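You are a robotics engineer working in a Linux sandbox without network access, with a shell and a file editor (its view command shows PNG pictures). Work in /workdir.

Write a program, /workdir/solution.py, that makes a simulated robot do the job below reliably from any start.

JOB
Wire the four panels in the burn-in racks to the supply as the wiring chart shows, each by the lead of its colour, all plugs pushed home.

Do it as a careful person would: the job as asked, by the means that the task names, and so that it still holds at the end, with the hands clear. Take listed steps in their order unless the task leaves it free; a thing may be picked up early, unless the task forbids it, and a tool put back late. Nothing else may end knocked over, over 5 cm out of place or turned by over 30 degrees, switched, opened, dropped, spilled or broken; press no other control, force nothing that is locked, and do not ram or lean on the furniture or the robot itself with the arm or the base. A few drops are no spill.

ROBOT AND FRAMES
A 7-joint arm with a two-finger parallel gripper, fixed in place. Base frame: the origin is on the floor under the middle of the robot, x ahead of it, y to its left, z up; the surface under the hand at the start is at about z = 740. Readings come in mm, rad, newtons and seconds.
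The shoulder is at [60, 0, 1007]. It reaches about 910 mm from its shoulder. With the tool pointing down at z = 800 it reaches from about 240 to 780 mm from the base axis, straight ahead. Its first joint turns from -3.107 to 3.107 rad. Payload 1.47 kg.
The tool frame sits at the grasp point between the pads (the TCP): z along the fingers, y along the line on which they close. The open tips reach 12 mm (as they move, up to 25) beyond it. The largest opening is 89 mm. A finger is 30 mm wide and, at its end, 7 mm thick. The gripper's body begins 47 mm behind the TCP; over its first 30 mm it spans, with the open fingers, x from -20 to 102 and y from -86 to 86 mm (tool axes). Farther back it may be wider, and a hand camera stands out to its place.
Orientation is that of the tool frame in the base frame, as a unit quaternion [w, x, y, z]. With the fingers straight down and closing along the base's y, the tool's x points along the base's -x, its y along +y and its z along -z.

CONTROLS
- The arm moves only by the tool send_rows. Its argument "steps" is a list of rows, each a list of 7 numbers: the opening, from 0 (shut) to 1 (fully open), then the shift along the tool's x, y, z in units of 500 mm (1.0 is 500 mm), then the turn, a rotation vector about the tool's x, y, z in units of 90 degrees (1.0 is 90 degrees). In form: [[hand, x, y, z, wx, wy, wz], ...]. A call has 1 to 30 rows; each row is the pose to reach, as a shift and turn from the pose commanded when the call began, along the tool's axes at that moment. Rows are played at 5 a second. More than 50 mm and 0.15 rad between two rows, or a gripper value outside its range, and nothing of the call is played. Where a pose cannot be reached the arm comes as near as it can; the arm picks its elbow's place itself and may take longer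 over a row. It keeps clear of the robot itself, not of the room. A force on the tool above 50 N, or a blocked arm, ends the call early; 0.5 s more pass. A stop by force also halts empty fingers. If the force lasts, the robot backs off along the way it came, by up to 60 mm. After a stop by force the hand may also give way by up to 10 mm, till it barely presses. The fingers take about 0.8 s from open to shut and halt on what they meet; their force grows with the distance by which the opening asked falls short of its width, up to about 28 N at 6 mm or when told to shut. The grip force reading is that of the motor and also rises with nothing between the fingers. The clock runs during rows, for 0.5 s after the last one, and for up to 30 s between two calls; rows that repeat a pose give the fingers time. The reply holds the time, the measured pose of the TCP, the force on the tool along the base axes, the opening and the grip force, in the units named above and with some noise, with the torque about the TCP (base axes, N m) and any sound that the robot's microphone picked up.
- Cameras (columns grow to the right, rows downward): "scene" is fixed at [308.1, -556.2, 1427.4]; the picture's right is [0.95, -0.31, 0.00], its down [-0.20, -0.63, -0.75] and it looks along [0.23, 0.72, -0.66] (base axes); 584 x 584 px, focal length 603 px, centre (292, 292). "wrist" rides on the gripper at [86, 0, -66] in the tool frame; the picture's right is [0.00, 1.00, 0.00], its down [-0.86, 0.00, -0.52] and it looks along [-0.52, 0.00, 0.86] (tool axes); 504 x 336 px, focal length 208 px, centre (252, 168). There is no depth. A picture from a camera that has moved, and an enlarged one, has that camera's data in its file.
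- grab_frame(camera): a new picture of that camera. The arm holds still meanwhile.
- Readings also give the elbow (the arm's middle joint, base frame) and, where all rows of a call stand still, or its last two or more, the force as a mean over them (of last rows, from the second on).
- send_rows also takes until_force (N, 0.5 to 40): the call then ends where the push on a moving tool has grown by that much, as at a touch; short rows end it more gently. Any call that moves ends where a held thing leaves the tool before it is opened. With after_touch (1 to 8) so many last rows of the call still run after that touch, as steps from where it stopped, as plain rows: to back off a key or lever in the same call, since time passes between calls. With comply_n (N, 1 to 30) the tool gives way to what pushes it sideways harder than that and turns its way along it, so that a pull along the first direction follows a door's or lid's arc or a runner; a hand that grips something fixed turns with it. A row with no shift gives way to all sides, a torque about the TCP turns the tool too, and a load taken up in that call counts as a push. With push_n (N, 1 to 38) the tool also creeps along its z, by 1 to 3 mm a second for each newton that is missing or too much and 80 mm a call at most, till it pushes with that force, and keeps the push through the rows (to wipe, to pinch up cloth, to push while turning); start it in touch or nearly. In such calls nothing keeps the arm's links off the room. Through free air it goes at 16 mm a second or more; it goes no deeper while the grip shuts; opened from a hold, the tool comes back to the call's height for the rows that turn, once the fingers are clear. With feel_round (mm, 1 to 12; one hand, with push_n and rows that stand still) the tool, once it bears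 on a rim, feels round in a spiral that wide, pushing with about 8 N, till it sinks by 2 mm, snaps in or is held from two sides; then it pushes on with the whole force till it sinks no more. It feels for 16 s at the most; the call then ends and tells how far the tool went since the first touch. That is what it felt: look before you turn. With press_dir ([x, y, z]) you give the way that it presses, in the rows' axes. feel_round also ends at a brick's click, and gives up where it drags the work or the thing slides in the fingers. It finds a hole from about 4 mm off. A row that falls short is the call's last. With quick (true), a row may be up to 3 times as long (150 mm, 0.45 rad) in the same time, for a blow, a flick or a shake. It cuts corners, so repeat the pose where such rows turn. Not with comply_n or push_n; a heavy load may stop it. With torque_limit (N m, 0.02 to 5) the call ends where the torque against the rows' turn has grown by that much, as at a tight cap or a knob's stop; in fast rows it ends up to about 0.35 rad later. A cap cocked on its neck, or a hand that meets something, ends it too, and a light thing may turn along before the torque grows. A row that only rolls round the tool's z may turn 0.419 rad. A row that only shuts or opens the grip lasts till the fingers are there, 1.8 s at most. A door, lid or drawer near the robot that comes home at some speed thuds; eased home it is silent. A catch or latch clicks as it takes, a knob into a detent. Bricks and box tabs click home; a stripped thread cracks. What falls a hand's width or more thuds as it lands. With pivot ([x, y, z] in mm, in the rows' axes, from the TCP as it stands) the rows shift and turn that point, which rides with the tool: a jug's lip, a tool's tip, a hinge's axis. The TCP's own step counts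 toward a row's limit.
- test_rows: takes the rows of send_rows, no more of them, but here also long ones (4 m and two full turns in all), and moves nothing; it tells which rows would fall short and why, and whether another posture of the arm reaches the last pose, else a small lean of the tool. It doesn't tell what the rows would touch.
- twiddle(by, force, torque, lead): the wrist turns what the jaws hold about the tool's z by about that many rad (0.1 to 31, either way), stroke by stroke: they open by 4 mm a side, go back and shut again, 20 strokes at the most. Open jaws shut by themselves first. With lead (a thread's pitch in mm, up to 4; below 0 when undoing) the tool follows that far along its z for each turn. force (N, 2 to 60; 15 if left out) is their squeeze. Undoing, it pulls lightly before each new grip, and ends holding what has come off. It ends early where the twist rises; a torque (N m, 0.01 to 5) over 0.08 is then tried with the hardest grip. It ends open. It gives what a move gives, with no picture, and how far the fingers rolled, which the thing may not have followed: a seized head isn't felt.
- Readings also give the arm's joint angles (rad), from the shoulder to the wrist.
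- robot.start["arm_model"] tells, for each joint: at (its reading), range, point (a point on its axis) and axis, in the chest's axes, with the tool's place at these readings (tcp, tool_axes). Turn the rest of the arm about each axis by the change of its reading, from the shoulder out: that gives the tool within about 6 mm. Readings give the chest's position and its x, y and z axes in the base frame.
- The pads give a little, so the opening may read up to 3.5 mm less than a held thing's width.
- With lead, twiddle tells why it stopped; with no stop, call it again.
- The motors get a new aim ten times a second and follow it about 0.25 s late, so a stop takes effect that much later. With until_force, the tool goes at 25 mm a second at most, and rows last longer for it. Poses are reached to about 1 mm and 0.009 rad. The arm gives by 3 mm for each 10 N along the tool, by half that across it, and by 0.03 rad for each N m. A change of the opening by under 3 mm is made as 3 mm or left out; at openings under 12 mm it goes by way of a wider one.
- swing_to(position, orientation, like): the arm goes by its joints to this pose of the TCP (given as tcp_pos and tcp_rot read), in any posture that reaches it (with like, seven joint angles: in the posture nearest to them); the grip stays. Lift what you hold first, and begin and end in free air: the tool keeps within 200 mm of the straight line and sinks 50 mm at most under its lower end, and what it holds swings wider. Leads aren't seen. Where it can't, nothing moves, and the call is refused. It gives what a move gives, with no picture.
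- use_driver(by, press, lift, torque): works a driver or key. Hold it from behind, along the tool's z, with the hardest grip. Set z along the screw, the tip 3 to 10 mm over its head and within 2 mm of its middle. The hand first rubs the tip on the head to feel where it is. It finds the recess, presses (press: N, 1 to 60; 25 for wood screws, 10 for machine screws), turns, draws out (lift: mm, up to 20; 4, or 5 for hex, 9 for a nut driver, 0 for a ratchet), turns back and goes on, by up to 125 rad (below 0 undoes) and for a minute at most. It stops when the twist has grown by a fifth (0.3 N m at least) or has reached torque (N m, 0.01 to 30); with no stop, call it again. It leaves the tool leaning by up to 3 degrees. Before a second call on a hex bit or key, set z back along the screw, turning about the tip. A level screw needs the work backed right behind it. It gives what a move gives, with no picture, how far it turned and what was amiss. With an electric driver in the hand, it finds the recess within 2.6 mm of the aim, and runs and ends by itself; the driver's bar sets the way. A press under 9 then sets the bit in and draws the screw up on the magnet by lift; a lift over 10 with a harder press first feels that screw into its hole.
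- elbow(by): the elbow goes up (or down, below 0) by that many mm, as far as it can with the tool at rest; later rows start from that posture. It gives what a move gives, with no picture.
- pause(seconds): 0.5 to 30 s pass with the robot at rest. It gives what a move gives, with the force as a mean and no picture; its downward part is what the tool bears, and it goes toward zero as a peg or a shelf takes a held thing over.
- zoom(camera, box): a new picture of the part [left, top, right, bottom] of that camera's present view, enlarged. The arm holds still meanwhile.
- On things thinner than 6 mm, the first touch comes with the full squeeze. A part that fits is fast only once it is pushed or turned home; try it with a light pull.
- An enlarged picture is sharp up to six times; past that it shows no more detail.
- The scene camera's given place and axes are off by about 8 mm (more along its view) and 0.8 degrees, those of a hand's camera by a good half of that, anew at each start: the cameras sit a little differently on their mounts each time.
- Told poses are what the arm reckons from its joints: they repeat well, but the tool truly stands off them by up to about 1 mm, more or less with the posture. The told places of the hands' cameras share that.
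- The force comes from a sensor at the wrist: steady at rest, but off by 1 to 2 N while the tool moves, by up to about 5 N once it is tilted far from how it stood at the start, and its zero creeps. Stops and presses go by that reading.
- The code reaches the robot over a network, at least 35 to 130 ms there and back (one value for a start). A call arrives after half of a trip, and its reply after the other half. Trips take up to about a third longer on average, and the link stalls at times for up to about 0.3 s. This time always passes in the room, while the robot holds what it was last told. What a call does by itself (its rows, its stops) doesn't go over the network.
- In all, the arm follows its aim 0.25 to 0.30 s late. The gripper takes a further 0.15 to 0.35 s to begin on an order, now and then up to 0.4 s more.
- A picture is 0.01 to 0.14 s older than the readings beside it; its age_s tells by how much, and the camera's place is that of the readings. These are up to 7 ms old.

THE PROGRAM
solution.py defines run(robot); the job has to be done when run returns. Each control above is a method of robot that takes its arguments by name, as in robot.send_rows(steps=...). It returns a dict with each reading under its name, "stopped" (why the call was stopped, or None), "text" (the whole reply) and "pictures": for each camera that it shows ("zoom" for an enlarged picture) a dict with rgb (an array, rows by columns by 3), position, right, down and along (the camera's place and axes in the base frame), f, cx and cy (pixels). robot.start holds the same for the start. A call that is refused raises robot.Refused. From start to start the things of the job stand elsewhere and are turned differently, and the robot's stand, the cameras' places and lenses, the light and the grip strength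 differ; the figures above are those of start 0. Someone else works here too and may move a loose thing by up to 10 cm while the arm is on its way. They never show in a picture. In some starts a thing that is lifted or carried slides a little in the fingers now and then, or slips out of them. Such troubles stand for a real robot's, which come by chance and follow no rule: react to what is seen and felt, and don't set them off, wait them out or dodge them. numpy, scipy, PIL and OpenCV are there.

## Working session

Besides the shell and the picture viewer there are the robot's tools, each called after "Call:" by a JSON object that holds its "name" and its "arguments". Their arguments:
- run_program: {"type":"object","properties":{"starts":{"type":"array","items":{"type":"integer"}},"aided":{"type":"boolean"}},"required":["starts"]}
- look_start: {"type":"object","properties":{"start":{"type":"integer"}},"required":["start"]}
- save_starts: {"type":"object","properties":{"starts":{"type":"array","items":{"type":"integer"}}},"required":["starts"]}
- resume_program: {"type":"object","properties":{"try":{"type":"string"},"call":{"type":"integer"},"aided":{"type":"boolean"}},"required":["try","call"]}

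Start 0 reads:
clock: 0.0
tcp_pos: [352.8, 115.7, 1062.3]
tcp_rot: [0.001, -0.001, 1.0, 0.0]
wrist_force: [0.0, 0.0, 0.0]
wrist_torque: [0.0, 0.0, 0.0]
gripper_width: 88.9
grasp_force: 0.0
joint angles: [1.098, -0.674, -0.511, 2.269, -0.312, 1.484, -2.433]
elbow: [15.9, -142.9, 1264.9]
chest position: [0.1, -0.0, 1007.1]
chest axes: [[1.0, -0.0002, 0.0], [0.0002, 1.0, 0.0], [0.0, 0.0, 1.0]]
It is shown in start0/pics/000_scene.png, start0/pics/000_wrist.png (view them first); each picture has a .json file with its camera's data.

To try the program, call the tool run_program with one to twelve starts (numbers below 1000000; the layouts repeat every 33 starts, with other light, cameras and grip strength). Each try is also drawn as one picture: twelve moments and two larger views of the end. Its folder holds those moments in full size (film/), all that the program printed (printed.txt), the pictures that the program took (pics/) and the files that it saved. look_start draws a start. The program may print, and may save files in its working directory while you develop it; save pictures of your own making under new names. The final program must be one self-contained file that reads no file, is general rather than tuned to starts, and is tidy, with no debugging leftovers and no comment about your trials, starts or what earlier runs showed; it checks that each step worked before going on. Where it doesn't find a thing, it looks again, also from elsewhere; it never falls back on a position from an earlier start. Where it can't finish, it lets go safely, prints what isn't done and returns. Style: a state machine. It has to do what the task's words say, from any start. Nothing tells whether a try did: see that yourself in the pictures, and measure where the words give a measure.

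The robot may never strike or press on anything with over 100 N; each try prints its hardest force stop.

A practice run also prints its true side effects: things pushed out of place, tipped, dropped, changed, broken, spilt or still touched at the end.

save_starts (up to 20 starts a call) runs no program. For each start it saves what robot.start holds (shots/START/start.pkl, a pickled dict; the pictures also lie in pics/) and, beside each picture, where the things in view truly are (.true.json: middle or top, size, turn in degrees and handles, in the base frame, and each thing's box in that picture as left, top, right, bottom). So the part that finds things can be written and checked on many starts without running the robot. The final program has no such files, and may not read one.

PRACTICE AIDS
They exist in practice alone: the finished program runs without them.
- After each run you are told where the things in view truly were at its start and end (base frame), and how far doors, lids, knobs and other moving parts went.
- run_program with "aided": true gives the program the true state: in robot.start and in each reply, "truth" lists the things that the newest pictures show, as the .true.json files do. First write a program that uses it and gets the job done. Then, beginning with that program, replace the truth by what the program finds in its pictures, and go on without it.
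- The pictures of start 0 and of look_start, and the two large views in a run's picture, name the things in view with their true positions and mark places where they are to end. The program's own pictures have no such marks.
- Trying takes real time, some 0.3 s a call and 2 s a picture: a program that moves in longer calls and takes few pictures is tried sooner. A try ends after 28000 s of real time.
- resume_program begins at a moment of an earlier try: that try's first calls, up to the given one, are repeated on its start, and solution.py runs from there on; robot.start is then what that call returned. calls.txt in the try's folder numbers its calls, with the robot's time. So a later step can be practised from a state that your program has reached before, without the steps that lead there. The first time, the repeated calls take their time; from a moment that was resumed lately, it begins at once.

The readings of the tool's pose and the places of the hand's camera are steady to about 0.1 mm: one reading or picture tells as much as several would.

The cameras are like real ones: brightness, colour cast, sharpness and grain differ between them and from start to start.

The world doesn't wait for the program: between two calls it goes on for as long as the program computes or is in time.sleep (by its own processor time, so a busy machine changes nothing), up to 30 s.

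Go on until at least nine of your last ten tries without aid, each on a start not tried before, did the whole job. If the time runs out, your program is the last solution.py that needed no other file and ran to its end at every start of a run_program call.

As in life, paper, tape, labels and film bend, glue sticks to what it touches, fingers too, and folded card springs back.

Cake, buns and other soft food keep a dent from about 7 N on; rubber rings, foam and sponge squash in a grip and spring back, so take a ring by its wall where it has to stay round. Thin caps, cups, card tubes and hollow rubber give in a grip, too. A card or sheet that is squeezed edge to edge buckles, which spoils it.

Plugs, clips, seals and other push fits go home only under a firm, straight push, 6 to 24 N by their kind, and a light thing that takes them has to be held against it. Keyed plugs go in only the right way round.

View /workdir/start0/pics/000_scene.png

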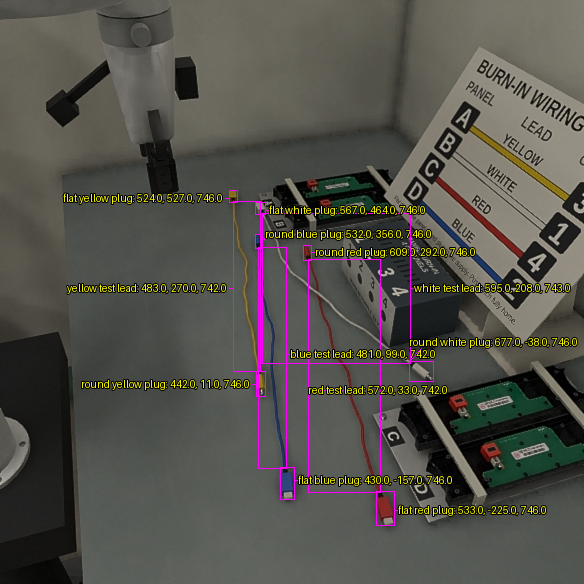

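View /workdir/start0/pics/000_wrist.png

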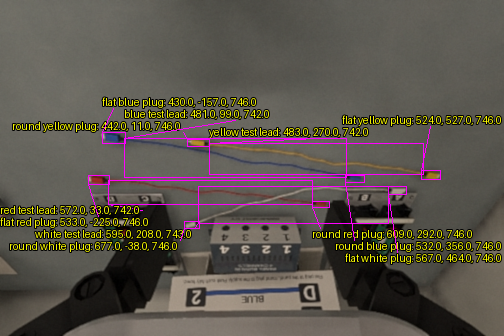

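```bash
cd /workdir; ls -laR . | head -50; cat start0/pics/*.json; nproc; free -g; python3 -V; python3 -c "import cv2, scipy, numpy; print(cv2.__version__, scipy.__version__, numpy.__version__)"
```

```text
.:
total 16
drwxr-xr-x  4 agent agent 4096 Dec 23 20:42 .
drwxr-xr-x 22 root  root  4096 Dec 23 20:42 ..
drwxr-xr-x  2 agent agent 4096 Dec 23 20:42 pics
drwxr-xr-x  3 agent agent 4096 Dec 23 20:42 start0

./pics:
total 8
drwxr-xr-x 2 agent agent 4096 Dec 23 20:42 .
drwxr-xr-x 4 agent agent 4096 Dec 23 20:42 ..

./start0:
total 12
drwxr-xr-x 3 agent agent 4096 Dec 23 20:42 .
drwxr-xr-x 4 agent agent 4096 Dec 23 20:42 ..
drwxr-xr-x 2 agent agent 4096 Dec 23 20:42 pics

./start0/pics:
total 640
drwxr-xr-x 2 agent agent   4096 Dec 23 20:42 .
drwxr-xr-x 3 agent agent   4096 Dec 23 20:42 ..
-rw-r--r-- 1 agent agent    197 Jan  1  1970 000_scene.json
-rw-r--r-- 1 agent agent 423552 Jan  1  1970 000_scene.png
-rw-r--r-- 1 agent agent    193 Jan  1  1970 000_wrist.json
-rw-r--r-- 1 agent agent 210428 Jan  1  1970 000_wrist.png
{"position": [308.1, -556.2, 1427.4], "right": [0.9519, -0.3063, 0.0], "down": [-0.2017, -0.6268, -0.7526], "along": [0.2305, 0.7165, -0.6584], "f": 602.9, "cx": 292.0, "cy": 292.0, "age_s": 0.137}{"position": [267.0, 116.1, 1128.4], "right": [-0.0009, 1.0, 0.0002], "down": [0.8556, 0.0007, 0.5177], "along": [0.5177, 0.0007, -0.8556], "f": 207.9, "cx": 252.0, "cy": 168.0, "age_s": 0.108}2
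               total        used        free      shared  buff/cache   available
Mem:               3           0           3           0           0           3
Swap:              0           0           0
Python 3.13.15
4.12.0 1.16.1 2.3.5
```

Call:
{"name": "save_starts", "arguments": {"starts": [0,1,2,3,4,5,6,7,8,9,10,11,12,13,14,15,16,17,18,19]}}

```text
shots/0: start.pkl, pics/000_scene.true.json, pics/000_wrist.true.json
shots/1: start.pkl, pics/000_scene.true.json, pics/000_wrist.true.json
shots/2: start.pkl, pics/000_scene.true.json, pics/000_wrist.true.json
shots/3: start.pkl, pics/000_scene.true.json, pics/000_wrist.true.json
shots/4: start.pkl, pics/000_scene.true.json, pics/000_wrist.true.json
shots/5: start.pkl, pics/000_scene.true.json, pics/000_wrist.true.json
shots/6: start.pkl, pics/000_scene.true.json, pics/000_wrist.true.json
shots/7: start.pkl, pics/000_scene.true.json, pics/000_wrist.true.json
shots/8: start.pkl, pics/000_scene.true.json, pics/000_wrist.true.json
shots/9: start.pkl, pics/000_scene.true.json, pics/000_wrist.true.json
shots/10: start.pkl, pics/000_scene.true.json, pics/000_wrist.true.json
shots/11: start.pkl, pics/000_scene.true.json, pics/000_wrist.true.json
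shots/12: start.pkl, pics/000_scene.true.json, pics/000_wrist.true.json
shots/13: start.pkl, pics/000_scene.true.json, pics/000_wrist.true.json
shots/14: start.pkl, pics/000_scene.true.json, pics/000_wrist.true.json
shots/15: start.pkl, pics/000_scene.true.json, pics/000_wrist.true.json
shots/16: start.pkl, pics/000_scene.true.json, pics/000_wrist.true.json
shots/17: start.pkl, pics/000_scene.true.json, pics/000_wrist.true.json
shots/18: start.pkl, pics/000_scene.true.json, pics/000_wrist.true.json
shots/19: start.pkl, pics/000_scene.true.json, pics/000_wrist.true.json
```

Call:
{"name": "look_start", "arguments": {"start": 1}}

```text
clock: 0.0
tcp_pos: [388.0, 52.2, 1102.7]
tcp_rot: [0.0, 0.0, 1.0, 0.0]
wrist_force: [0.0, 0.0, 0.0]
wrist_torque: [0.0, 0.0, 0.0]
gripper_width: 88.8
grasp_force: 0.0
joint angles: [1.36, -0.799, -0.744, 2.073, -0.511, 1.698, -2.424]
elbow: [56.0, -187.0, 1239.0]
chest position: [-0.1, -0.0, 1006.9]
chest axes: [[1.0, -0.0002, 0.0], [0.0002, 1.0, 0.0], [0.0, 0.0, 1.0]]
pictures: runs/002_start1/pics/000_scene.png, runs/002_start1/pics/000_wrist.png
```

```bash
cd /workdir; ls -R shots/0 runs; cat shots/0/pics/000_scene.true.json; echo; python3 -c "
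import pickle
d=pickle.load(open('shots/0/start.pkl','rb'))
for k,v in d.items():
    if k=='pictures':
        for c,p in v.items(): print(c,{a:(b if a!='rgb' else b.shape) for a,b in p.items()})
    else: print(k,v)
"
```

```text
runs:
002_start1

runs/002_start1:
pics

runs/002_start1/pics:
000_scene.json
000_scene.png
000_wrist.json
000_wrist.png

shots/0:
pics
start.pkl

shots/0/pics:
000_scene.json
000_scene.png
000_scene.true.json
000_wrist.json
000_wrist.png
000_wrist.true.json
{"time_s": 0.0, "things": [{"name": "red test lead", "centre": [572.0, 33.0, 742.0], "corners": [[606.0, 271.0, 746.0], [606.0, 271.0, 746.0], [536.0, -206.0, 746.0], [536.0, -206.0, 746.0]], "top_z": 746.0, "box": [308, 259, 380, 492]}, {"name": "flat red plug", "centre": [533.0, -225.0, 746.0], "size": [12.0, 15.0, 42.0], "yaw": -122.0, "tilt": 90, "foot_top_z": [740.0, 752.0], "box": [376, 491, 394, 525]}, {"name": "round red plug", "centre": [609.0, 292.0, 746.0], "size": [12.0, 12.0, 45.0], "yaw": -7.0, "tilt": 90, "foot_top_z": [740.0, 752.0], "box": [303, 245, 311, 260]}, {"name": "yellow test lead", "centre": [483.0, 270.0, 742.0], "corners": [[520.0, 508.0, 746.0], [520.0, 508.0, 746.0], [446.0, 32.0, 746.0], [446.0, 32.0, 746.0]], "top_z": 746.0, "box": [233, 201, 260, 371]}, {"name": "flat yellow plug", "centre": [524.0, 527.0, 746.0], "size": [12.0, 15.0, 42.0], "yaw": -150.0, "tilt": 90, "foot_top_z": [740.0, 752.0], "box": [229, 190, 237, 202]}, {"name": "round yellow plug", "centre": [442.0, 11.0, 746.0], "size": [12.0, 12.0, 45.0], "yaw": -7.0, "tilt": 90, "foot_top_z": [739.0, 752.0], "box": [256, 371, 265, 396]}, {"name": "blue test lead", "centre": [481.0, 99.0, 742.0], "corners": [[528.0, 335.0, 746.0], [528.0, 335.0, 746.0], [434.0, -138.0, 746.0], [434.0, -138.0, 746.0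]], "top_z": 746.0, "box": [258, 247, 286, 468]}, {"name": "flat blue plug", "centre": [430.0, -157.0, 746.0], "size": [12.0, 15.0, 42.0], "yaw": -135.0, "tilt": 90, "foot_top_z": [740.0, 752.0], "box": [280, 467, 294, 499]}, {"name": "round blue plug", "centre": [532.0, 356.0, 746.0], "size": [12.0, 12.0, 45.0], "yaw": -10.0, "tilt": 90, "foot_top_z": [739.0, 752.0], "box": [255, 234, 261, 248]}, {"name": "white test lead", "centre": [595.0, 208.0, 743.0], "corners": [[670.0, -18.0, 746.0], [566.0, 445.0, 746.0], [566.0, 445.0, 746.0], [670.0, -18.0, 746.0]], "top_z": 746.0, "box": [262, 213, 410, 363]}, {"name": "flat white plug", "centre": [567.0, 464.0, 746.0], "size": [12.0, 15.0, 42.0], "yaw": 15.0, "tilt": 90, "foot_top_z": [740.0, 752.0], "box": [255, 202, 265, 214]}, {"name": "round white plug", "centre": [677.0, -38.0, 746.0], "size": [12.0, 12.0, 45.0], "yaw": -160.0, "tilt": 90, "foot_top_z": [739.0, 753.0], "box": [409, 361, 433, 381]}]}
stopped None
text clock: 0.0
tcp_pos: [352.8, 115.7, 1062.3]
tcp_rot: [0.001, -0.001, 1.0, 0.0]
wrist_force: [0.0, 0.0, 0.0]
wrist_torque: [0.0, 0.0, 0.0]
gripper_width: 88.9
grasp_force: 0.0
joint angles: [1.098, -0.674, -0.511, 2.269, -0.312, 1.484, -2.433]
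elbow: [15.9, -142.9, 1264.9]
chest position: [0.1, -0.0, 1007.1]
chest axes: [[1.0, -0.0002, 0.0], [0.0002, 1.0, 0.0], [0.0, 0.0, 1.0]]
clock 0.0
tcp_pos [352.8, 115.7, 1062.3]
tcp_rot [0.001, -0.001, 1.0, 0.0]
wrist_force [0.0, 0.0, 0.0]
wrist_torque [0.0, 0.0, 0.0]
gripper_width 88.9
grasp_force 0.0
joint angles [1.098, -0.674, -0.511, 2.269, -0.312, 1.484, -2.433]
elbow [15.9, -142.9, 1264.9]
chest position [0.1, -0.0, 1007.1]
chest axes [[1.0, -0.0002, 0.0], [0.0002, 1.0, 0.0], [0.0, 0.0, 1.0]]
scene {'position': array([ 308.1, -556.2, 1427.4]), 'right': array([ 0.9519, -0.3063,  0.    ]), 'down': array([-0.2017, -0.6268, -0.7526]), 'along': array([ 0.2305,  0.7165, -0.6584]), 'f': 602.9, 'cx': 292.0, 'cy': 292.0, 'age_s': 0.137, 'rgb': (584, 584, 3)}
wrist {'position': array([ 267. ,  116.1, 1128.4]), 'right': array([-9.e-04,  1.e+00,  2.e-04]), 'down': array([8.556e-01, 7.000e-04, 5.177e-01]), 'along': array([ 5.177e-01,  7.000e-04, -8.556e-01]), 'f': 207.9, 'cx': 252.0, 'cy': 168.0, 'age_s': 0.108, 'rgb': (336, 504, 3)}
arm_model {'at': [1.09694, -0.67352, -0.51191, 2.26823, -0.31189, 1.48405, -2.43229], 'range': [[-3.05433, 3.05433], [-2.02458, 2.05949], [-3.05433, 3.05433], [-0.05236, 3.15905], [-3.05433, 3.05433], [-1.65806, 3.10669], [-3.05433, 3.05433]], 'point': [[60.0, 0.0, 0.0], [60.0, 0.0, 0.0], [-23.4, -162.6, 229.0], [15.8, -142.5, 257.6], [294.7, 66.1, 301.9], [294.7, 66.1, 301.9], [352.5, 115.8, 205.0]], 'axis': [[0.0, 0.0, 1.0], [-0.8898, 0.4563, 0.0], [-0.2846, -0.5551, 0.7816], [-0.601, 0.7385, 0.3056], [0.7553, 0.6499, -0.0851], [-0.6523, 0.758, -0.0002], [0.0013, 0.0009, -1.0]], 'slides': [False, False, False, False, False, False, False], 'tcp': [352.7, 115.9, 55.2], 'tool_axes': [[-1.0, -0.0012, -0.0013], [-0.0012, 1.0, 0.0009], [0.0013, 0.0009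, -1.0]]}
```

```bash
cd /workdir; mkdir -p v; python3 -c "
import pickle,numpy as np
from PIL import Image
for b in range(0,20,6):
    ims=[]
    for s in range(b,b+6):
        if s>=20: ims.append(np.zeros((584,584,3),np.uint8)); continue
        d=pickle.load(open(f'shots/{s}/start.pkl','rb'))
        ims.append(d['pictures']['scene']['rgb'])
    Image.fromarray(np.vstack([np.hstack(ims[:3]),np.hstack(ims[3:])])).save(f'v/sc{b}.png')
"
```

```text
(no output)
```

View /workdir/v/sc0.png

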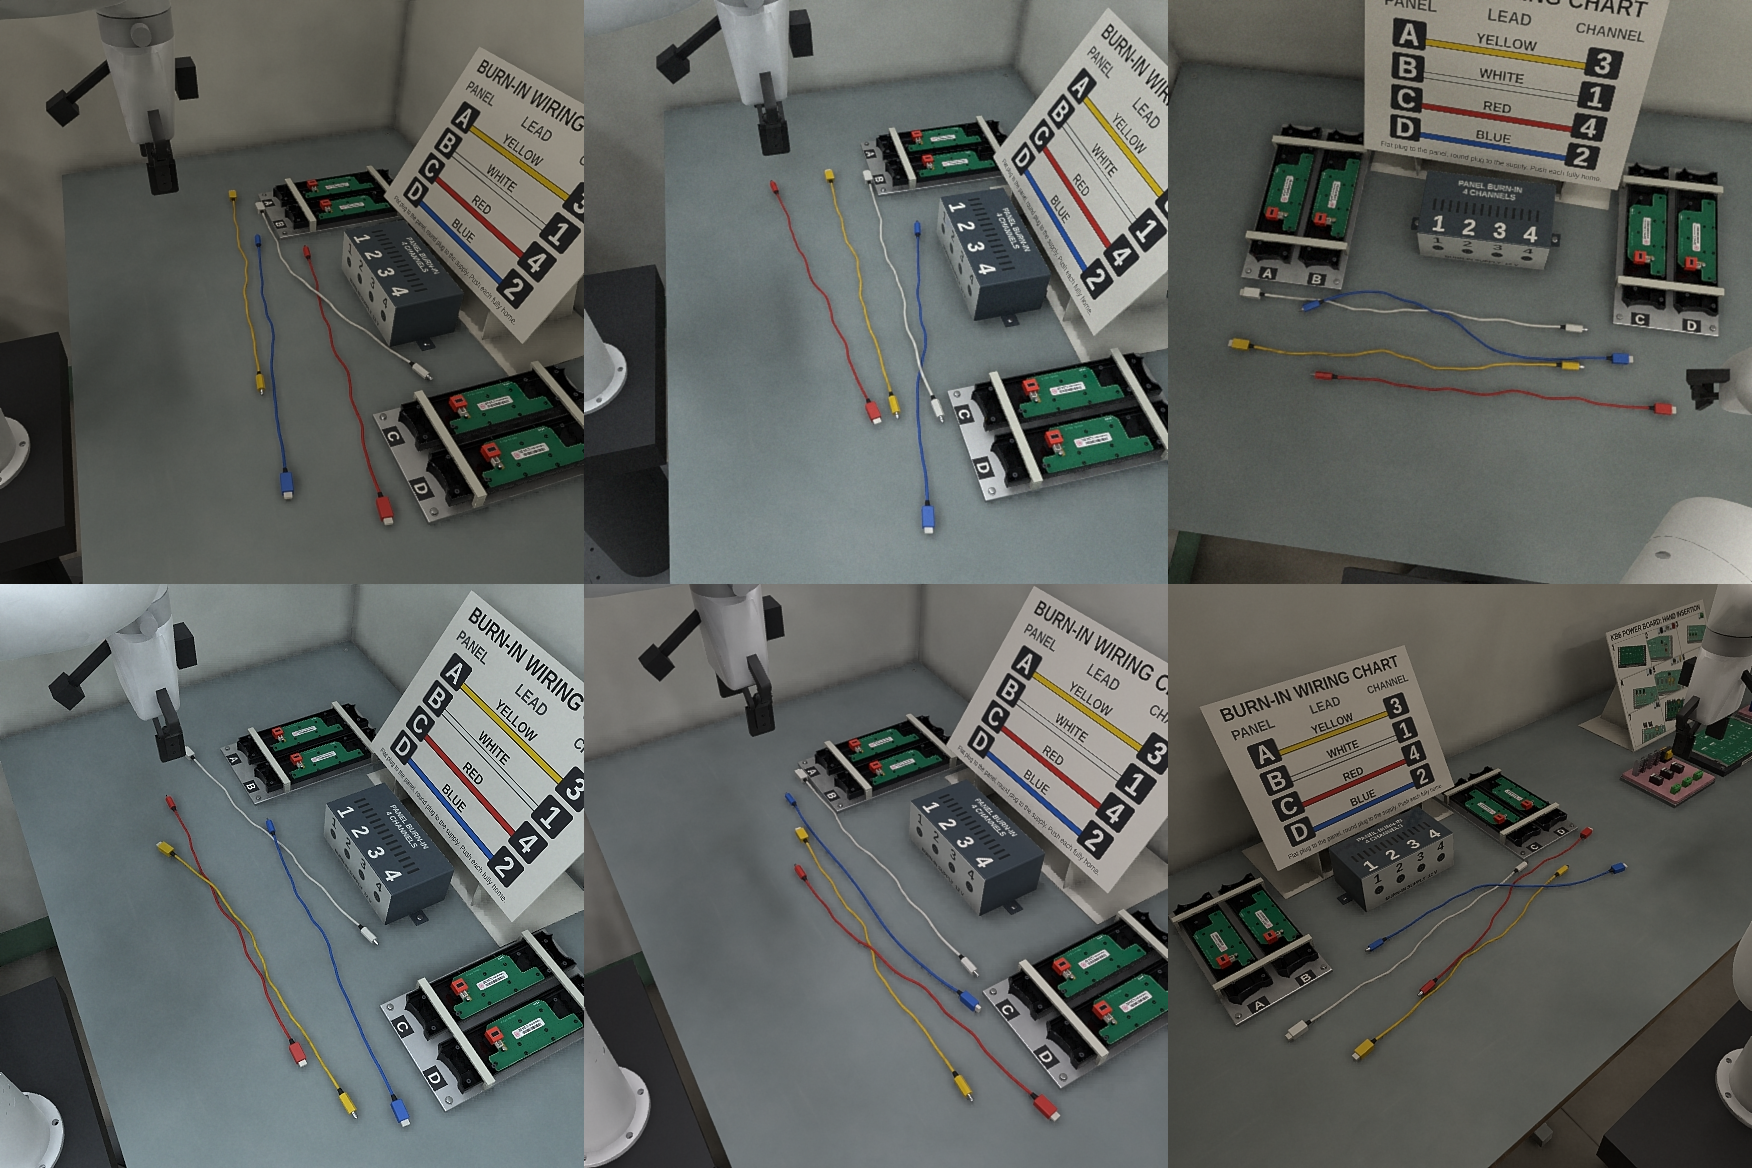

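View /workdir/v/sc6.png

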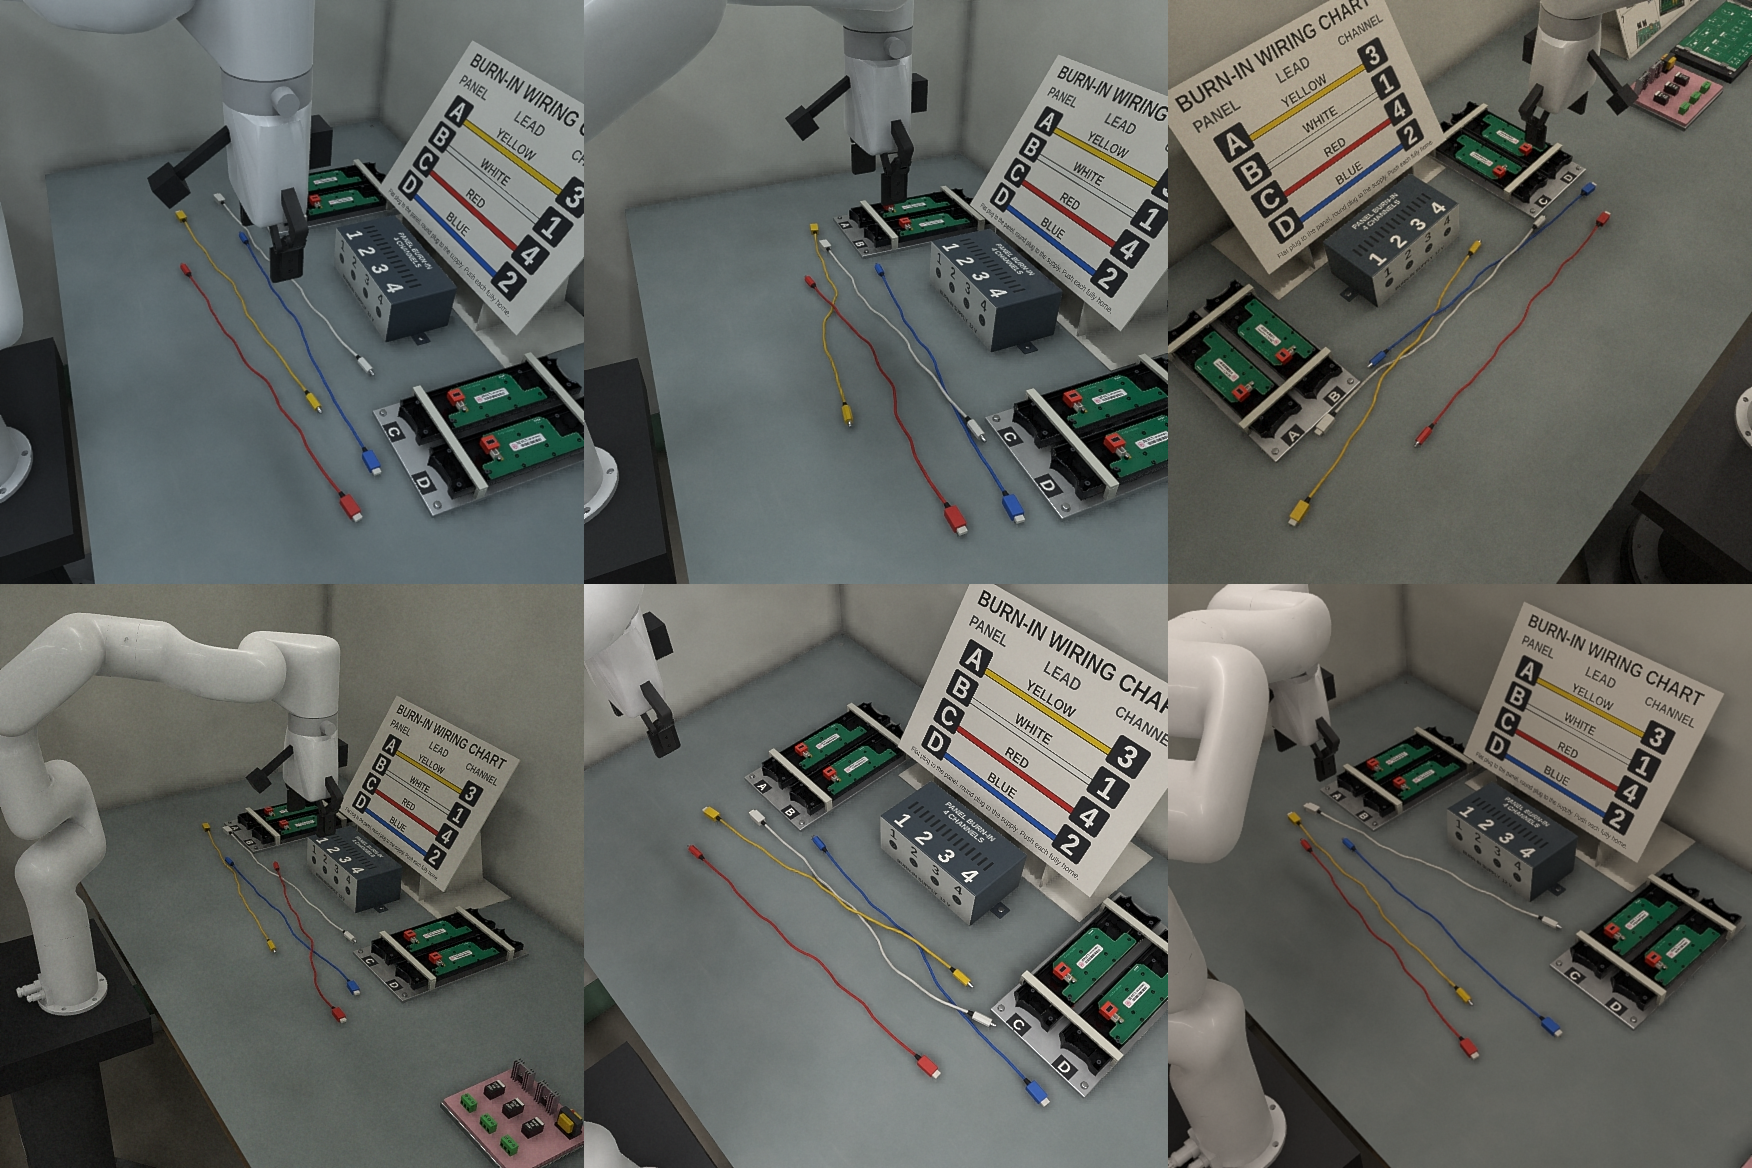

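View /workdir/v/sc12.png

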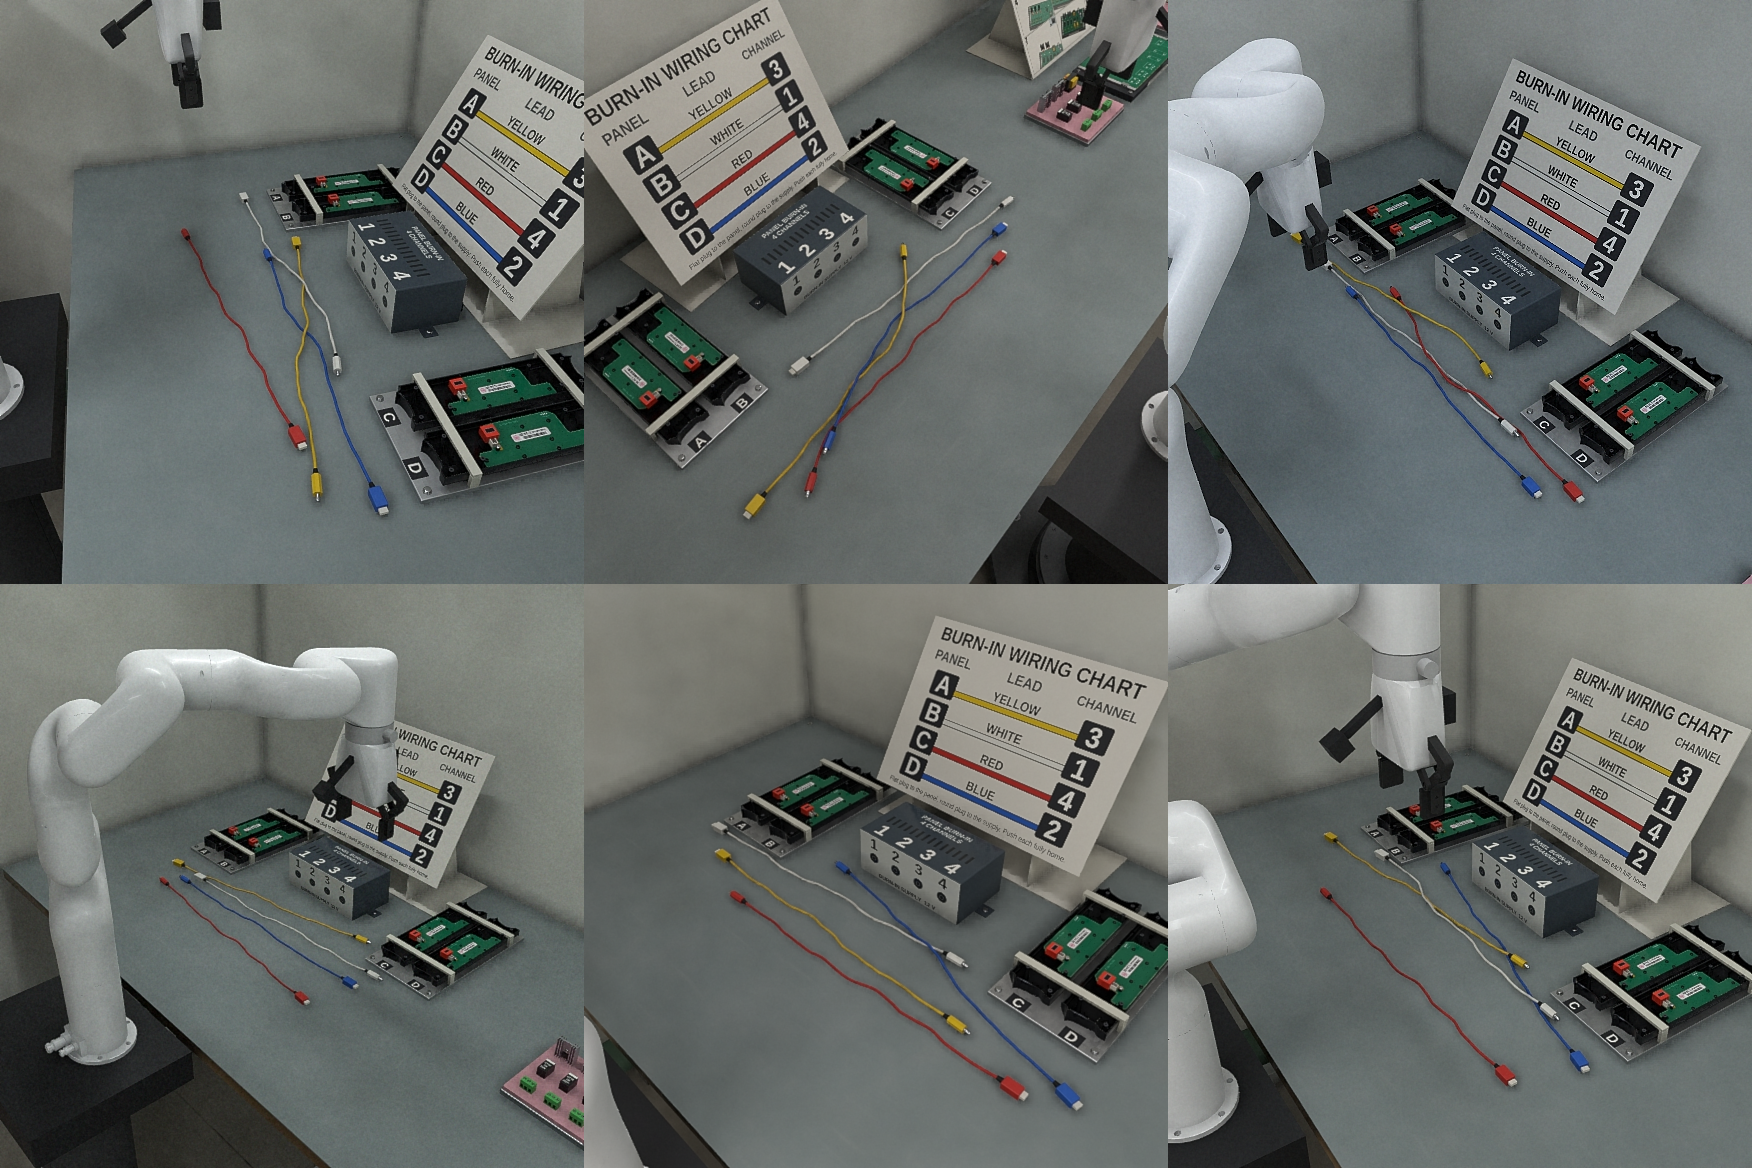

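```bash
cd /workdir; python3 -c "
import pickle,json,numpy as np
for s in range(20):
    d=pickle.load(open(f'shots/{s}/start.pkl','rb'))
    p=d['pictures']['scene']; w=d['pictures']['wrist']
    print(s,d['tcp_pos'],d['tcp_rot'],'cam',p['position'],p['f'],p['rgb'].shape,w['f'],w['rgb'].shape, np.round(w['position']-d['tcp_pos'],1), w['along'])
    t=json.load(open(f'shots/{s}/pics/000_scene.true.json'))['things']
    print('    ',' | '.join(f\"{x['name'][:7]} {x['centre'][0]:.0f},{x['centre'][1]:.0f},{x['centre'][2]:.0f}\" for x in t if 'lead' not in x['name']))
"
```

```text
0 [352.8, 115.7, 1062.3] [0.001, -0.001, 1.0, 0.0] cam [ 308.1 -556.2 1427.4] 602.9 (584, 584, 3) 207.9 (336, 504, 3) [-85.8   0.4  66.1] [ 5.177e-01  7.000e-04 -8.556e-01]
     flat re 533,-225,746 | round r 609,292,746 | flat ye 524,527,746 | round y 442,11,746 | flat bl 430,-157,746 | round b 532,356,746 | flat wh 567,464,746 | round w 677,-38,746
1 [388.0, 52.2, 1102.7] [0.0, 0.0, 1.0, 0.0] cam [ 368.4 -597.  1540. ] 632.6 (584, 584, 3) 207.9 (336, 504, 3) [-86.1   0.   66.3] [ 0.5165 -0.0012 -0.8563]
     flat re 464,-150,746 | round r 386,368,746 | flat ye 495,376,746 | round y 495,-147,746 | flat bl 498,-312,746 | round b 623,195,746 | flat wh 567,356,746 | round w 554,-167,746
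2 [398.8, -235.3, 1037.6] [0.0, 0.001, 1.0, 0.0] cam [ 201.9   51.2 1762.1] 671.4 (584, 584, 3) 207.9 (336, 504, 3) [-85.8   0.1  66.3] [ 5.178e-01 -4.000e-04 -8.555e-01]
     flat re 447,-223,746 | round r 430,300,746 | flat ye 462,439,746 | round y 497,-79,746 | flat bl 518,-155,746 | round b 542,344,746 | flat wh 550,443,746 | round w 559,-80,746 | termina 513,-568,764
3 [406.8, 284.7, 1074.3] [-0.001, -0.003, 1.0, -0.002] cam [ 275.1 -343.9 1594.5] 632.5 (584, 584, 3) 207.9 (336, 504, 3) [-86.8   0.3  65.7] [ 5.151e-01  7.000e-04 -8.572e-01]
     flat re 437,-52,746 | round r 439,471,746 | flat ye 395,370,746 | round y 466,-143,746 | flat bl 522,-180,746 | round b 578,339,746 | flat wh 515,581,746 | round w 622,69,746
4 [402.7, 227.7, 1090.7] [0.0, 0.0, 1.0, 0.0] cam [ 185.1 -476.7 1536.3] 668.0 (584, 584, 3) 207.9 (336, 504, 3) [-85.7   0.3  66.5] [ 5.169e-01  2.000e-04 -8.561e-01]
     flat re 543,-266,746 | round r 454,247,746 | flat ye 494,326,746 | round y 471,-195,746 | flat bl 550,-95,747 | round b 517,425,746 | flat wh 565,476,746 | round w 585,-46,746
5 [431.1, -277.3, 1030.5] [0.0, 0.0, 1.0, 0.0] cam [  33.7  570.  1501.7] 562.1 (584, 584, 3) 207.9 (336, 504, 3) [-87.1  -0.2  65.9] [ 5.183e-01 -7.000e-04 -8.552e-01]
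     flat re 601,-254,746 | round r 496,252,746 | flat ye 467,389,746 | round y 551,-125,746 | flat bl 485,-215,746 | round b 625,266,746 | flat wh 558,448,746 | round w 611,-71,746 | termina 563,-518,764 | striped 615,-516,764 | heat si 667,-520,775 | pink ki 615,-568,749
6 [433.8, -78.5, 1073.5] [0.0, 0.0, 1.0, 0.0] cam [ 282.6 -540.7 1436.4] 605.1 (584, 584, 3) 207.9 (336, 504, 3) [-86.1   0.   66.2] [ 0.5177  0.0013 -0.8555]
     flat re 486,-212,746 | round r 398,304,746 | flat ye 427,469,746 | round y 504,-48,746 | flat bl 538,-163,746 | round b 523,360,746 | flat wh 515,505,746 | round w 603,-11,746
7 [496.0, 82.2, 1027.8] [0.0, 0.002, 1.0, 0.001] cam [ 229.9 -584.5 1355.7] 624.2 (584, 584, 3) 207.9 (336, 504, 3) [-86.7  -0.1  66.1] [ 5.162e-01 -5.000e-04 -8.565e-01]
     flat re 466,-212,746 | round r 460,307,746 | flat ye 525,487,746 | round y 410,-17,746 | flat bl 534,-223,746 | round b 587,297,746 | flat wh 525,416,746 | round w 554,-106,747 | wiring  888,133,908
8 [527.8, -39.3, 1026.6] [-0.001, 0.0, 1.0, -0.001] cam [ 141.5  602.3 1627.1] 650.1 (584, 584, 3) 207.9 (336, 504, 3) [-86.1   0.7  66.4] [ 0.5155 -0.0011 -0.8568]
     flat re 478,-169,746 | round r 443,353,746 | flat ye 497,541,746 | round y 614,33,746 | flat bl 542,-216,746 | round b 585,305,746 | flat wh 565,431,746 | round w 563,-89,746 | wiring  885,120,908
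9 [440.9, -197.6, 1102.8] [0.0, 0.0, 1.0, 0.0] cam [ -148.2 -1189.7  1704.1] 802.3 (584, 584, 3) 207.9 (336, 504, 3) [-85.8   0.5  66.3] [ 0.5171  0.001  -0.856 ]
     flat re 455,-284,746 | round r 593,216,746 | flat ye 526,466,746 | round y 444,-50,746 | flat bl 518,-232,746 | round b 508,288,746 | flat wh 567,426,746 | round w 597,-96,746
10 [392.7, 361.7, 1088.8] [-0.001, 0.0, 1.0, -0.001] cam [ 193.1 -288.1 1634.1] 669.6 (584, 584, 3) 207.9 (336, 504, 3) [-86.    0.   66.1] [ 0.5167 -0.0018 -0.8562]
     flat re 451,-90,746 | round r 416,432,746 | flat ye 483,483,746 | round y 581,-29,746 | flat bl 534,-211,746 | round b 582,307,746 | flat wh 538,422,746 | round w 556,-94,746
11 [412.2, 268.7, 1044.9] [0.0, 0.0, 1.0, 0.0] cam [ -72.9 -571.7 1747.7] 802.3 (584, 584, 3) 207.9 (336, 504, 3) [-87.5   0.1  65.8] [ 5.166e-01 -3.000e-04 -8.563e-01]
     flat re 376,-113,746 | round r 460,403,746 | flat ye 487,479,746 | round y 435,-42,746 | flat bl 490,-169,746 | round b 519,353,746 | flat wh 531,479,746 | round w 644,-32,746
12 [411.9, 244.1, 1052.4] [0.0, 0.001, 1.0, 0.0] cam [ 324.8 -667.1 1363.3] 615.5 (584, 584, 3) 207.9 (336, 504, 3) [-86.5   1.   66.1] [ 5.183e-01 -3.000e-04 -8.552e-01]
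     flat re 463,-180,746 | round r 389,337,746 | flat ye 582,251,746 | round y 467,-257,746 | flat bl 529,-291,746 | round b 522,228,746 | flat wh 523,445,746 | round w 553,-72,746
13 [405.2, -223.2, 1062.5] [0.0, 0.0, 1.0, 0.0] cam [ 145.1  597.7 1583.7] 625.7 (584, 584, 3) 207.9 (336, 504, 3) [-86.6   0.6  65.9] [ 5.162e-01 -4.000e-04 -8.564e-01]
     flat re 454,-100,746 | round r 423,415,746 | flat ye 458,485,746 | round y 594,-2,746 | flat bl 493,-160,746 | round b 446,353,746 | flat wh 567,289,746 | round w 523,-233,746 | termina 513,-518,764 | striped 565,-516,764
14 [360.8, 150.9, 1034.1] [-0.001, 0.0, 1.0, -0.001] cam [ -24.2 -688.4 1695.4] 802.3 (584, 584, 3) 207.9 (336, 504, 3) [-86.9  -0.6  66.4] [ 5.153e-01 -8.000e-04 -8.571e-01]
     flat re 537,-247,746 | round r 587,265,746 | flat ye 533,526,746 | round y 594,13,746 | flat bl 495,-204,746 | round b 526,318,746 | flat wh 533,420,746 | round w 542,-103,746
15 [484.2, -206.1, 1108.3] [0.0, 0.0, 1.0, 0.0] cam [ -379.  -1028.4  1712.8] 802.3 (584, 584, 3) 207.9 (336, 504, 3) [-85.8  -0.1  66.4] [ 5.162e-01 -3.000e-04 -8.564e-01]
     flat re 399,-149,746 | round r 436,373,746 | flat ye 509,420,746 | round y 618,-92,746 | flat bl 498,-175,746 | round b 477,347,746 | flat wh 510,330,746 | round w 550,-191,746
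16 [258.4, 399.8, 1033.1] [0.0, 0.0, 1.0, 0.001] cam [  25.3 -405.5 1455.5] 660.2 (584, 584, 3) 207.9 (336, 504, 3) [-86.1   0.3  66.4] [ 0.5174  0.0026 -0.8557]
     flat re 474,-202,746 | round r 460,321,746 | flat ye 510,428,746 | round y 503,-95,746 | flat bl 511,-255,746 | round b 631,253,746 | flat wh 556,500,746 | round w 594,-21,746
17 [390.9, -19.7, 1102.0] [0.0, 0.0, 1.0, 0.0] cam [ -39.6 -777.1 1531.4] 802.3 (584, 584, 3) 207.9 (336, 504, 3) [-86.1  -0.7  66.3] [ 0.5161  0.002  -0.8566]
     flat re 423,-186,746 | round r 413,337,746 | flat ye 507,512,746 | round y 583,-5,746 | flat bl 522,-220,746 | round b 635,290,746 | flat wh 561,398,746 | round w 550,-122,746
18 [421.2, 211.3, 1107.7] [0.0, 0.0, 1.0, 0.0] cam [ 139.1 -292.1 1616.1] 693.5 (584, 584, 3) 207.9 (336, 504, 3) [-85.7   0.6  66.4] [ 0.5183 -0.001  -0.8552]
     flat re 529,-245,746 | round r 432,268,746 | flat ye 517,499,746 | round y 581,-19,746 | flat bl 474,-170,746 | round b 506,339,746 | flat wh 544,409,746 | round w 489,-108,746
19 [390.8, 363.3, 1088.3] [0.0, -0.001, 1.0, -0.001] cam [-190.  -571.2 1648.9] 802.3 (584, 584, 3) 207.9 (336, 504, 3) [-87.2   0.2  66.4] [ 0.5166 -0.0015 -0.8562]
     flat re 428,-208,746 | round r 428,310,746 | flat ye 475,444,746 | round y 486,-79,746 | flat bl 500,-228,746 | round b 579,289,747 | flat wh 532,523,746 | round w 596,4,746
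```

```bash
cd /workdir; cat > tools.py <<'E'
import pickle,json,numpy as np,glob,os
from PIL import Image
def ray(p,u,v):
    return np.array(p['along'])+np.array(p['right'])*(u-p['cx'])/p['f']+np.array(p['down'])*(v-p['cy'])/p['f']
def bp(p,u,v,z):
    r=ray(p,u,v); o=np.array(p['position']); return o+r*(z-o[2])/r[2]
def proj(p,X):
    d=np.asarray(X,float)-np.array(p['position']); z=d@np.array(p['along'])
    return np.stack([p['cx']+p['f']*(d@np.array(p['right']))/z,p['cy']+p['f']*(d@np.array(p['down']))/z],-1)
def load(f):
    p=json.load(open(f[:-4]+'.json')); p['rgb']=np.array(Image.open(f).convert('RGB'))
    for k in('position','right','down','along'): p[k]=np.array(p[k])
    return p
def tri(obs):
    A=np.zeros((3,3));b=np.zeros(3)
    for p,u,v in obs:
        r=ray(p,u,v);r/=np.linalg.norm(r);M=np.eye(3)-np.outer(r,r);A+=M;b+=M@p['position']
    return np.linalg.solve(A,b)
def mont(files,out,cols=3,scale=1):
    ims=[Image.open(f).convert('RGB') if isinstance(f,str) else Image.fromarray(f) for f in files]
    if scale!=1: ims=[i.resize((int(i.width*scale),int(i.height*scale)),Image.LANCZOS) for i in ims]
    w=max(i.width for i in ims);h=max(i.height for i in ims);r=(len(ims)+cols-1)//cols
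    M=Image.new('RGB',(w*cols,h*r))
    for k,i in enumerate(ims): M.paste(i,(k%cols*w,k//cols*h))
    M.save(out)
E
python3 -c "
from tools import *
p=load('shots/0/pics/000_scene.png')
for n,u,v,z in [('C',459,400,775),('D',491,452,775),('A',312,184,775),('B',326,205,775),('sup front R bottom',395,345,740),('sup top FR',395,305,810),('sup top FL',342,230,810),('rackCD FL',373,413,745),('rackCD FR',431,522,745)]:
    print(n,bp(p,u,v,z).round())
"
cat > solution.py <<'E'
import numpy as np
from scipy.spatial.transform import Rotation as Rot
def quatR(q): return Rot.from_quat([q[1],q[2],q[3],q[0]]).as_matrix()
DOWN=np.diag([-1.,1,-1])
def Rz(a): return Rot.from_euler('z',a,degrees=True).as_matrix()
def Ry(a): return Rot.from_euler('y',a,degrees=True).as_matrix()
class Arm:
    def __init__(s,robot):
        s.r=robot; s.upd(robot.start); s.g=1.0
    def upd(s,d):
        s.d=d; s.p=np.array(d['tcp_pos'],float); s.R=quatR(d['tcp_rot']); return d
    def go(s,p,R,g=None,step=45,**kw):
        if g is not None: s.g=g
        dp=s.R.T@(np.array(p,float)-s.p); w=Rot.from_matrix(s.R.T@R).as_rotvec()
        n=int(max(1,np.ceil(np.linalg.norm(dp)/step),np.ceil(np.linalg.norm(w)/0.14)))
        rows=[[s.g,*(dp*k/n/500),*(w*k/n/(np.pi/2))] for k in range(1,n+1)]
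        d=s.upd(s.r.send_rows(steps=[[float(x) for x in r] for r in rows],**kw))
        print('go',np.round(p),'->',d['tcp_pos'],d['stopped'],list(d['pictures']))
        return d
def run(robot):
    a=Arm(robot)
    d=a.go([600,-160,950],DOWN); print(d['text']); print(d.keys())
    d=robot.grab_frame(camera='wrist'); print(d['text'])
    d=robot.zoom(camera='wrist',box=[168,112,336,224]); print(d['text'])
    print({k:(v if k!='rgb' else v.shape) for k,v in d['pictures']['zoom'].items()})
    a.go([690,-150,860],DOWN)
    robot.grab_frame(camera='wrist')
    robot.zoom(camera='wrist',box=[126,40,378,208])
    a.go([600,130,950],DOWN)
    robot.grab_frame(camera='wrist')
    robot.zoom(camera='wrist',box=[168,112,336,280])
    a.go([620,130,830],DOWN)
    robot.grab_frame(camera='wrist')
    robot.zoom(camera='wrist',box=[126,112,378,280])
    a.go([600,430,950],DOWN)
    robot.grab_frame(camera='wrist')
    robot.zoom(camera='wrist',box=[168,112,336,224])
    a.go([533,-225,900],DOWN)
    a.go([533,-225,800],Rz(80)@DOWN)
    robot.grab_frame(camera='wrist')
    robot.zoom(camera='wrist',box=[189,100,315,226])
    a.go([442,11,800],Rz(-90)@DOWN)
    robot.grab_frame(camera='wrist')
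    robot.zoom(camera='wrist',box=[189,100,315,226])
    robot.zoom(camera='scene',box=[430,370,530,470])
    robot.zoom(camera='scene',box=[330,220,460,350])
E
```

```text
C [ 685. -129.  775.]
D [ 682. -215.  775.]
A [680. 464. 775.]
B [680. 381. 775.]
sup front R bottom [664.  22. 740.]
sup top FR [664.  39. 810.]
sup top FL [659. 247. 810.]
rackCD FL [576. -93. 745.]
rackCD FR [ 577. -263.  745.]
```

Call:
{"name": "run_program", "arguments": {"starts": [0], "aided": true}}

```text
start 0: the program ran to its end; ended at 21 s after 24 calls; force stops 0; side effects: none; picture: runs/003_start0/film.png
truly, at the start (base frame, mm): red test lead middle [572.0, 33.0, 742.0]; flat red plug middle [533.0, -225.0, 746.0], turned -122.0 degrees; round red plug middle [609.0, 292.0, 746.0], turned -7.0 degrees; yellow test lead middle [483.0, 270.0, 742.0]; flat yellow plug middle [524.0, 527.0, 746.0], turned -150.0 degrees; round yellow plug middle [442.0, 11.0, 746.0], turned -7.0 degrees; blue test lead middle [481.0, 99.0, 742.0]; flat blue plug middle [430.0, -157.0, 746.0], turned -135.0 degrees; round blue plug middle [532.0, 356.0, 746.0], turned -10.0 degrees; white test lead middle [595.0, 208.0, 743.0]; flat white plug middle [567.0, 464.0, 746.0], turned 15.0 degrees; round white plug middle [677.0, -38.0, 746.0], turned -160.0 degrees
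truly, at the end (base frame, mm): red test lead middle [572.0, 33.0, 742.0]; flat red plug middle [533.0, -225.0, 746.0], turned -122.0 degrees; yellow test lead middle [483.0, 270.0, 742.0]; round yellow plug middle [442.0, 11.0, 746.0], turned -7.0 degrees; blue test lead middle [481.0, 99.0, 742.0]; flat blue plug middle [430.0, -157.0, 746.0], turned -135.0 degrees; white test lead middle [595.0, 208.0, 743.0]; round white plug middle [677.0, -38.0, 746.0], turned -160.0 degrees; wiring chart middle [882.0, 126.0, 908.0], turned -87.0 degrees
go [ 600 -160  950] -> [599.6, -160.6, 949.3] None []
clock: 2.4
tcp_pos: [599.6, -160.6, 949.3]
tcp_rot: [-0.001, -0.001, 1.0, 0.001]
wrist_force: [0.3, -0.1, -0.1]
wrist_torque: [0.02, 0.02, 0.0]
gripper_width: 88.9
grasp_force: 0.0
joint angles: [1.897, -0.74, -1.833, 1.627, -0.73, 1.354, -2.976]
elbow: [174.9, -181.2, 1214.0]
joints allow a turn about the tool's z of: [6.283, -0.175]
chest position: [0.2, -0.0, 1007.1]
chest axes: [[1.0, 0.0, -0.0001], [0.0, 1.0, 0.0], [0.0001, 0.0, 1.0]]
dict_keys(['stopped', 'text', 'clock', 'tcp_pos', 'tcp_rot', 'wrist_force', 'wrist_torque', 'gripper_width', 'grasp_force', 'joint angles', 'elbow', "joints allow a turn about the tool's z of", 'chest position', 'chest axes', 'truth', 'pictures'])
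taken
3.00 times; it has an f, cx and cy of its own
{'position': array([ 513.9, -160.7, 1015. ]), 'right': array([-6.e-04,  1.e+00, -5.e-04]), 'down': array([8.566e-01, 7.000e-04, 5.160e-01]), 'along': array([ 5.160e-01, -1.000e-04, -8.566e-01]), 'f': 623.7, 'cx': 252.0, 'cy': 168.0, 'age_s': 0.114, 'rgb': (336, 504, 3)}
go [ 690 -150  860] -> [690.1, -149.9, 860.5] None []
go [600 130 950] -> [600.9, 129.6, 948.9] None []
go [620 130 830] -> [619.2, 131.2, 831.0] None []
go [600 430 950] -> [604.7, 355.6, 920.9] None []
go [ 533 -225  900] -> [533.6, -224.4, 899.0] None []
go [ 533 -225  800] -> [532.8, -225.0, 879.4] None []
go [442  11 800] -> [442.8, 11.1, 799.9] None []
```

```bash
cd /workdir; ls runs/003_start0 runs/003_start0/pics; cat runs/003_start0/calls.txt | cut -c1-250; python3 -c "
from tools import *
f=sorted(glob.glob('runs/003_start0/pics/*.png'))
f=[x for x in f if '000_' not in x]
mont(f[:9],'v/a.png'); mont(f[9:],'v/b.png')"
```

```text
runs/003_start0:
calls.txt
film
film.png
pics
printed.txt
solution.py

runs/003_start0/pics:
000_scene.json
000_scene.png
000_wrist.json
000_wrist.png
002_wrist.json
002_wrist.png
003_zoom.json
003_zoom.png
005_wrist.json
005_wrist.png
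006_zoom.json
006_zoom.png
009_wrist.json
009_wrist.png
010_zoom.json
010_zoom.png
012_wrist.json
012_wrist.png
013_zoom.json
013_zoom.png
015_wrist.json
015_wrist.png
016_zoom.json
016_zoom.png
020_wrist.json
020_wrist.png
021_zoom.json
021_zoom.png
024_wrist.json
024_wrist.png
025_zoom.json
025_zoom.png
026_zoom.json
026_zoom.png
027_zoom.json
027_zoom.png
1 2.4 s send_rows
2 2.5 s grab_frame
3 2.6 s zoom
4 3.9 s send_rows
5 3.9 s grab_frame
6 4.0 s zoom
7 6.9 s send_rows
8 7.0 s grab_frame
9 7.0 s zoom
10 9.1 s send_rows
11 9.2 s grab_frame
12 9.3 s zoom
13 11.8 s send_rows
14 11.8 s grab_frame
15 11.9 s zoom
16 15.4 s send_rows
17 16.6 s send_rows
18 16.7 s grab_frame
19 16.8 s zoom
20 20.2 s send_rows
21 20.5 s grab_frame
22 20.6 s zoom
23 20.7 s zoom
24 20.8 s zoom
```

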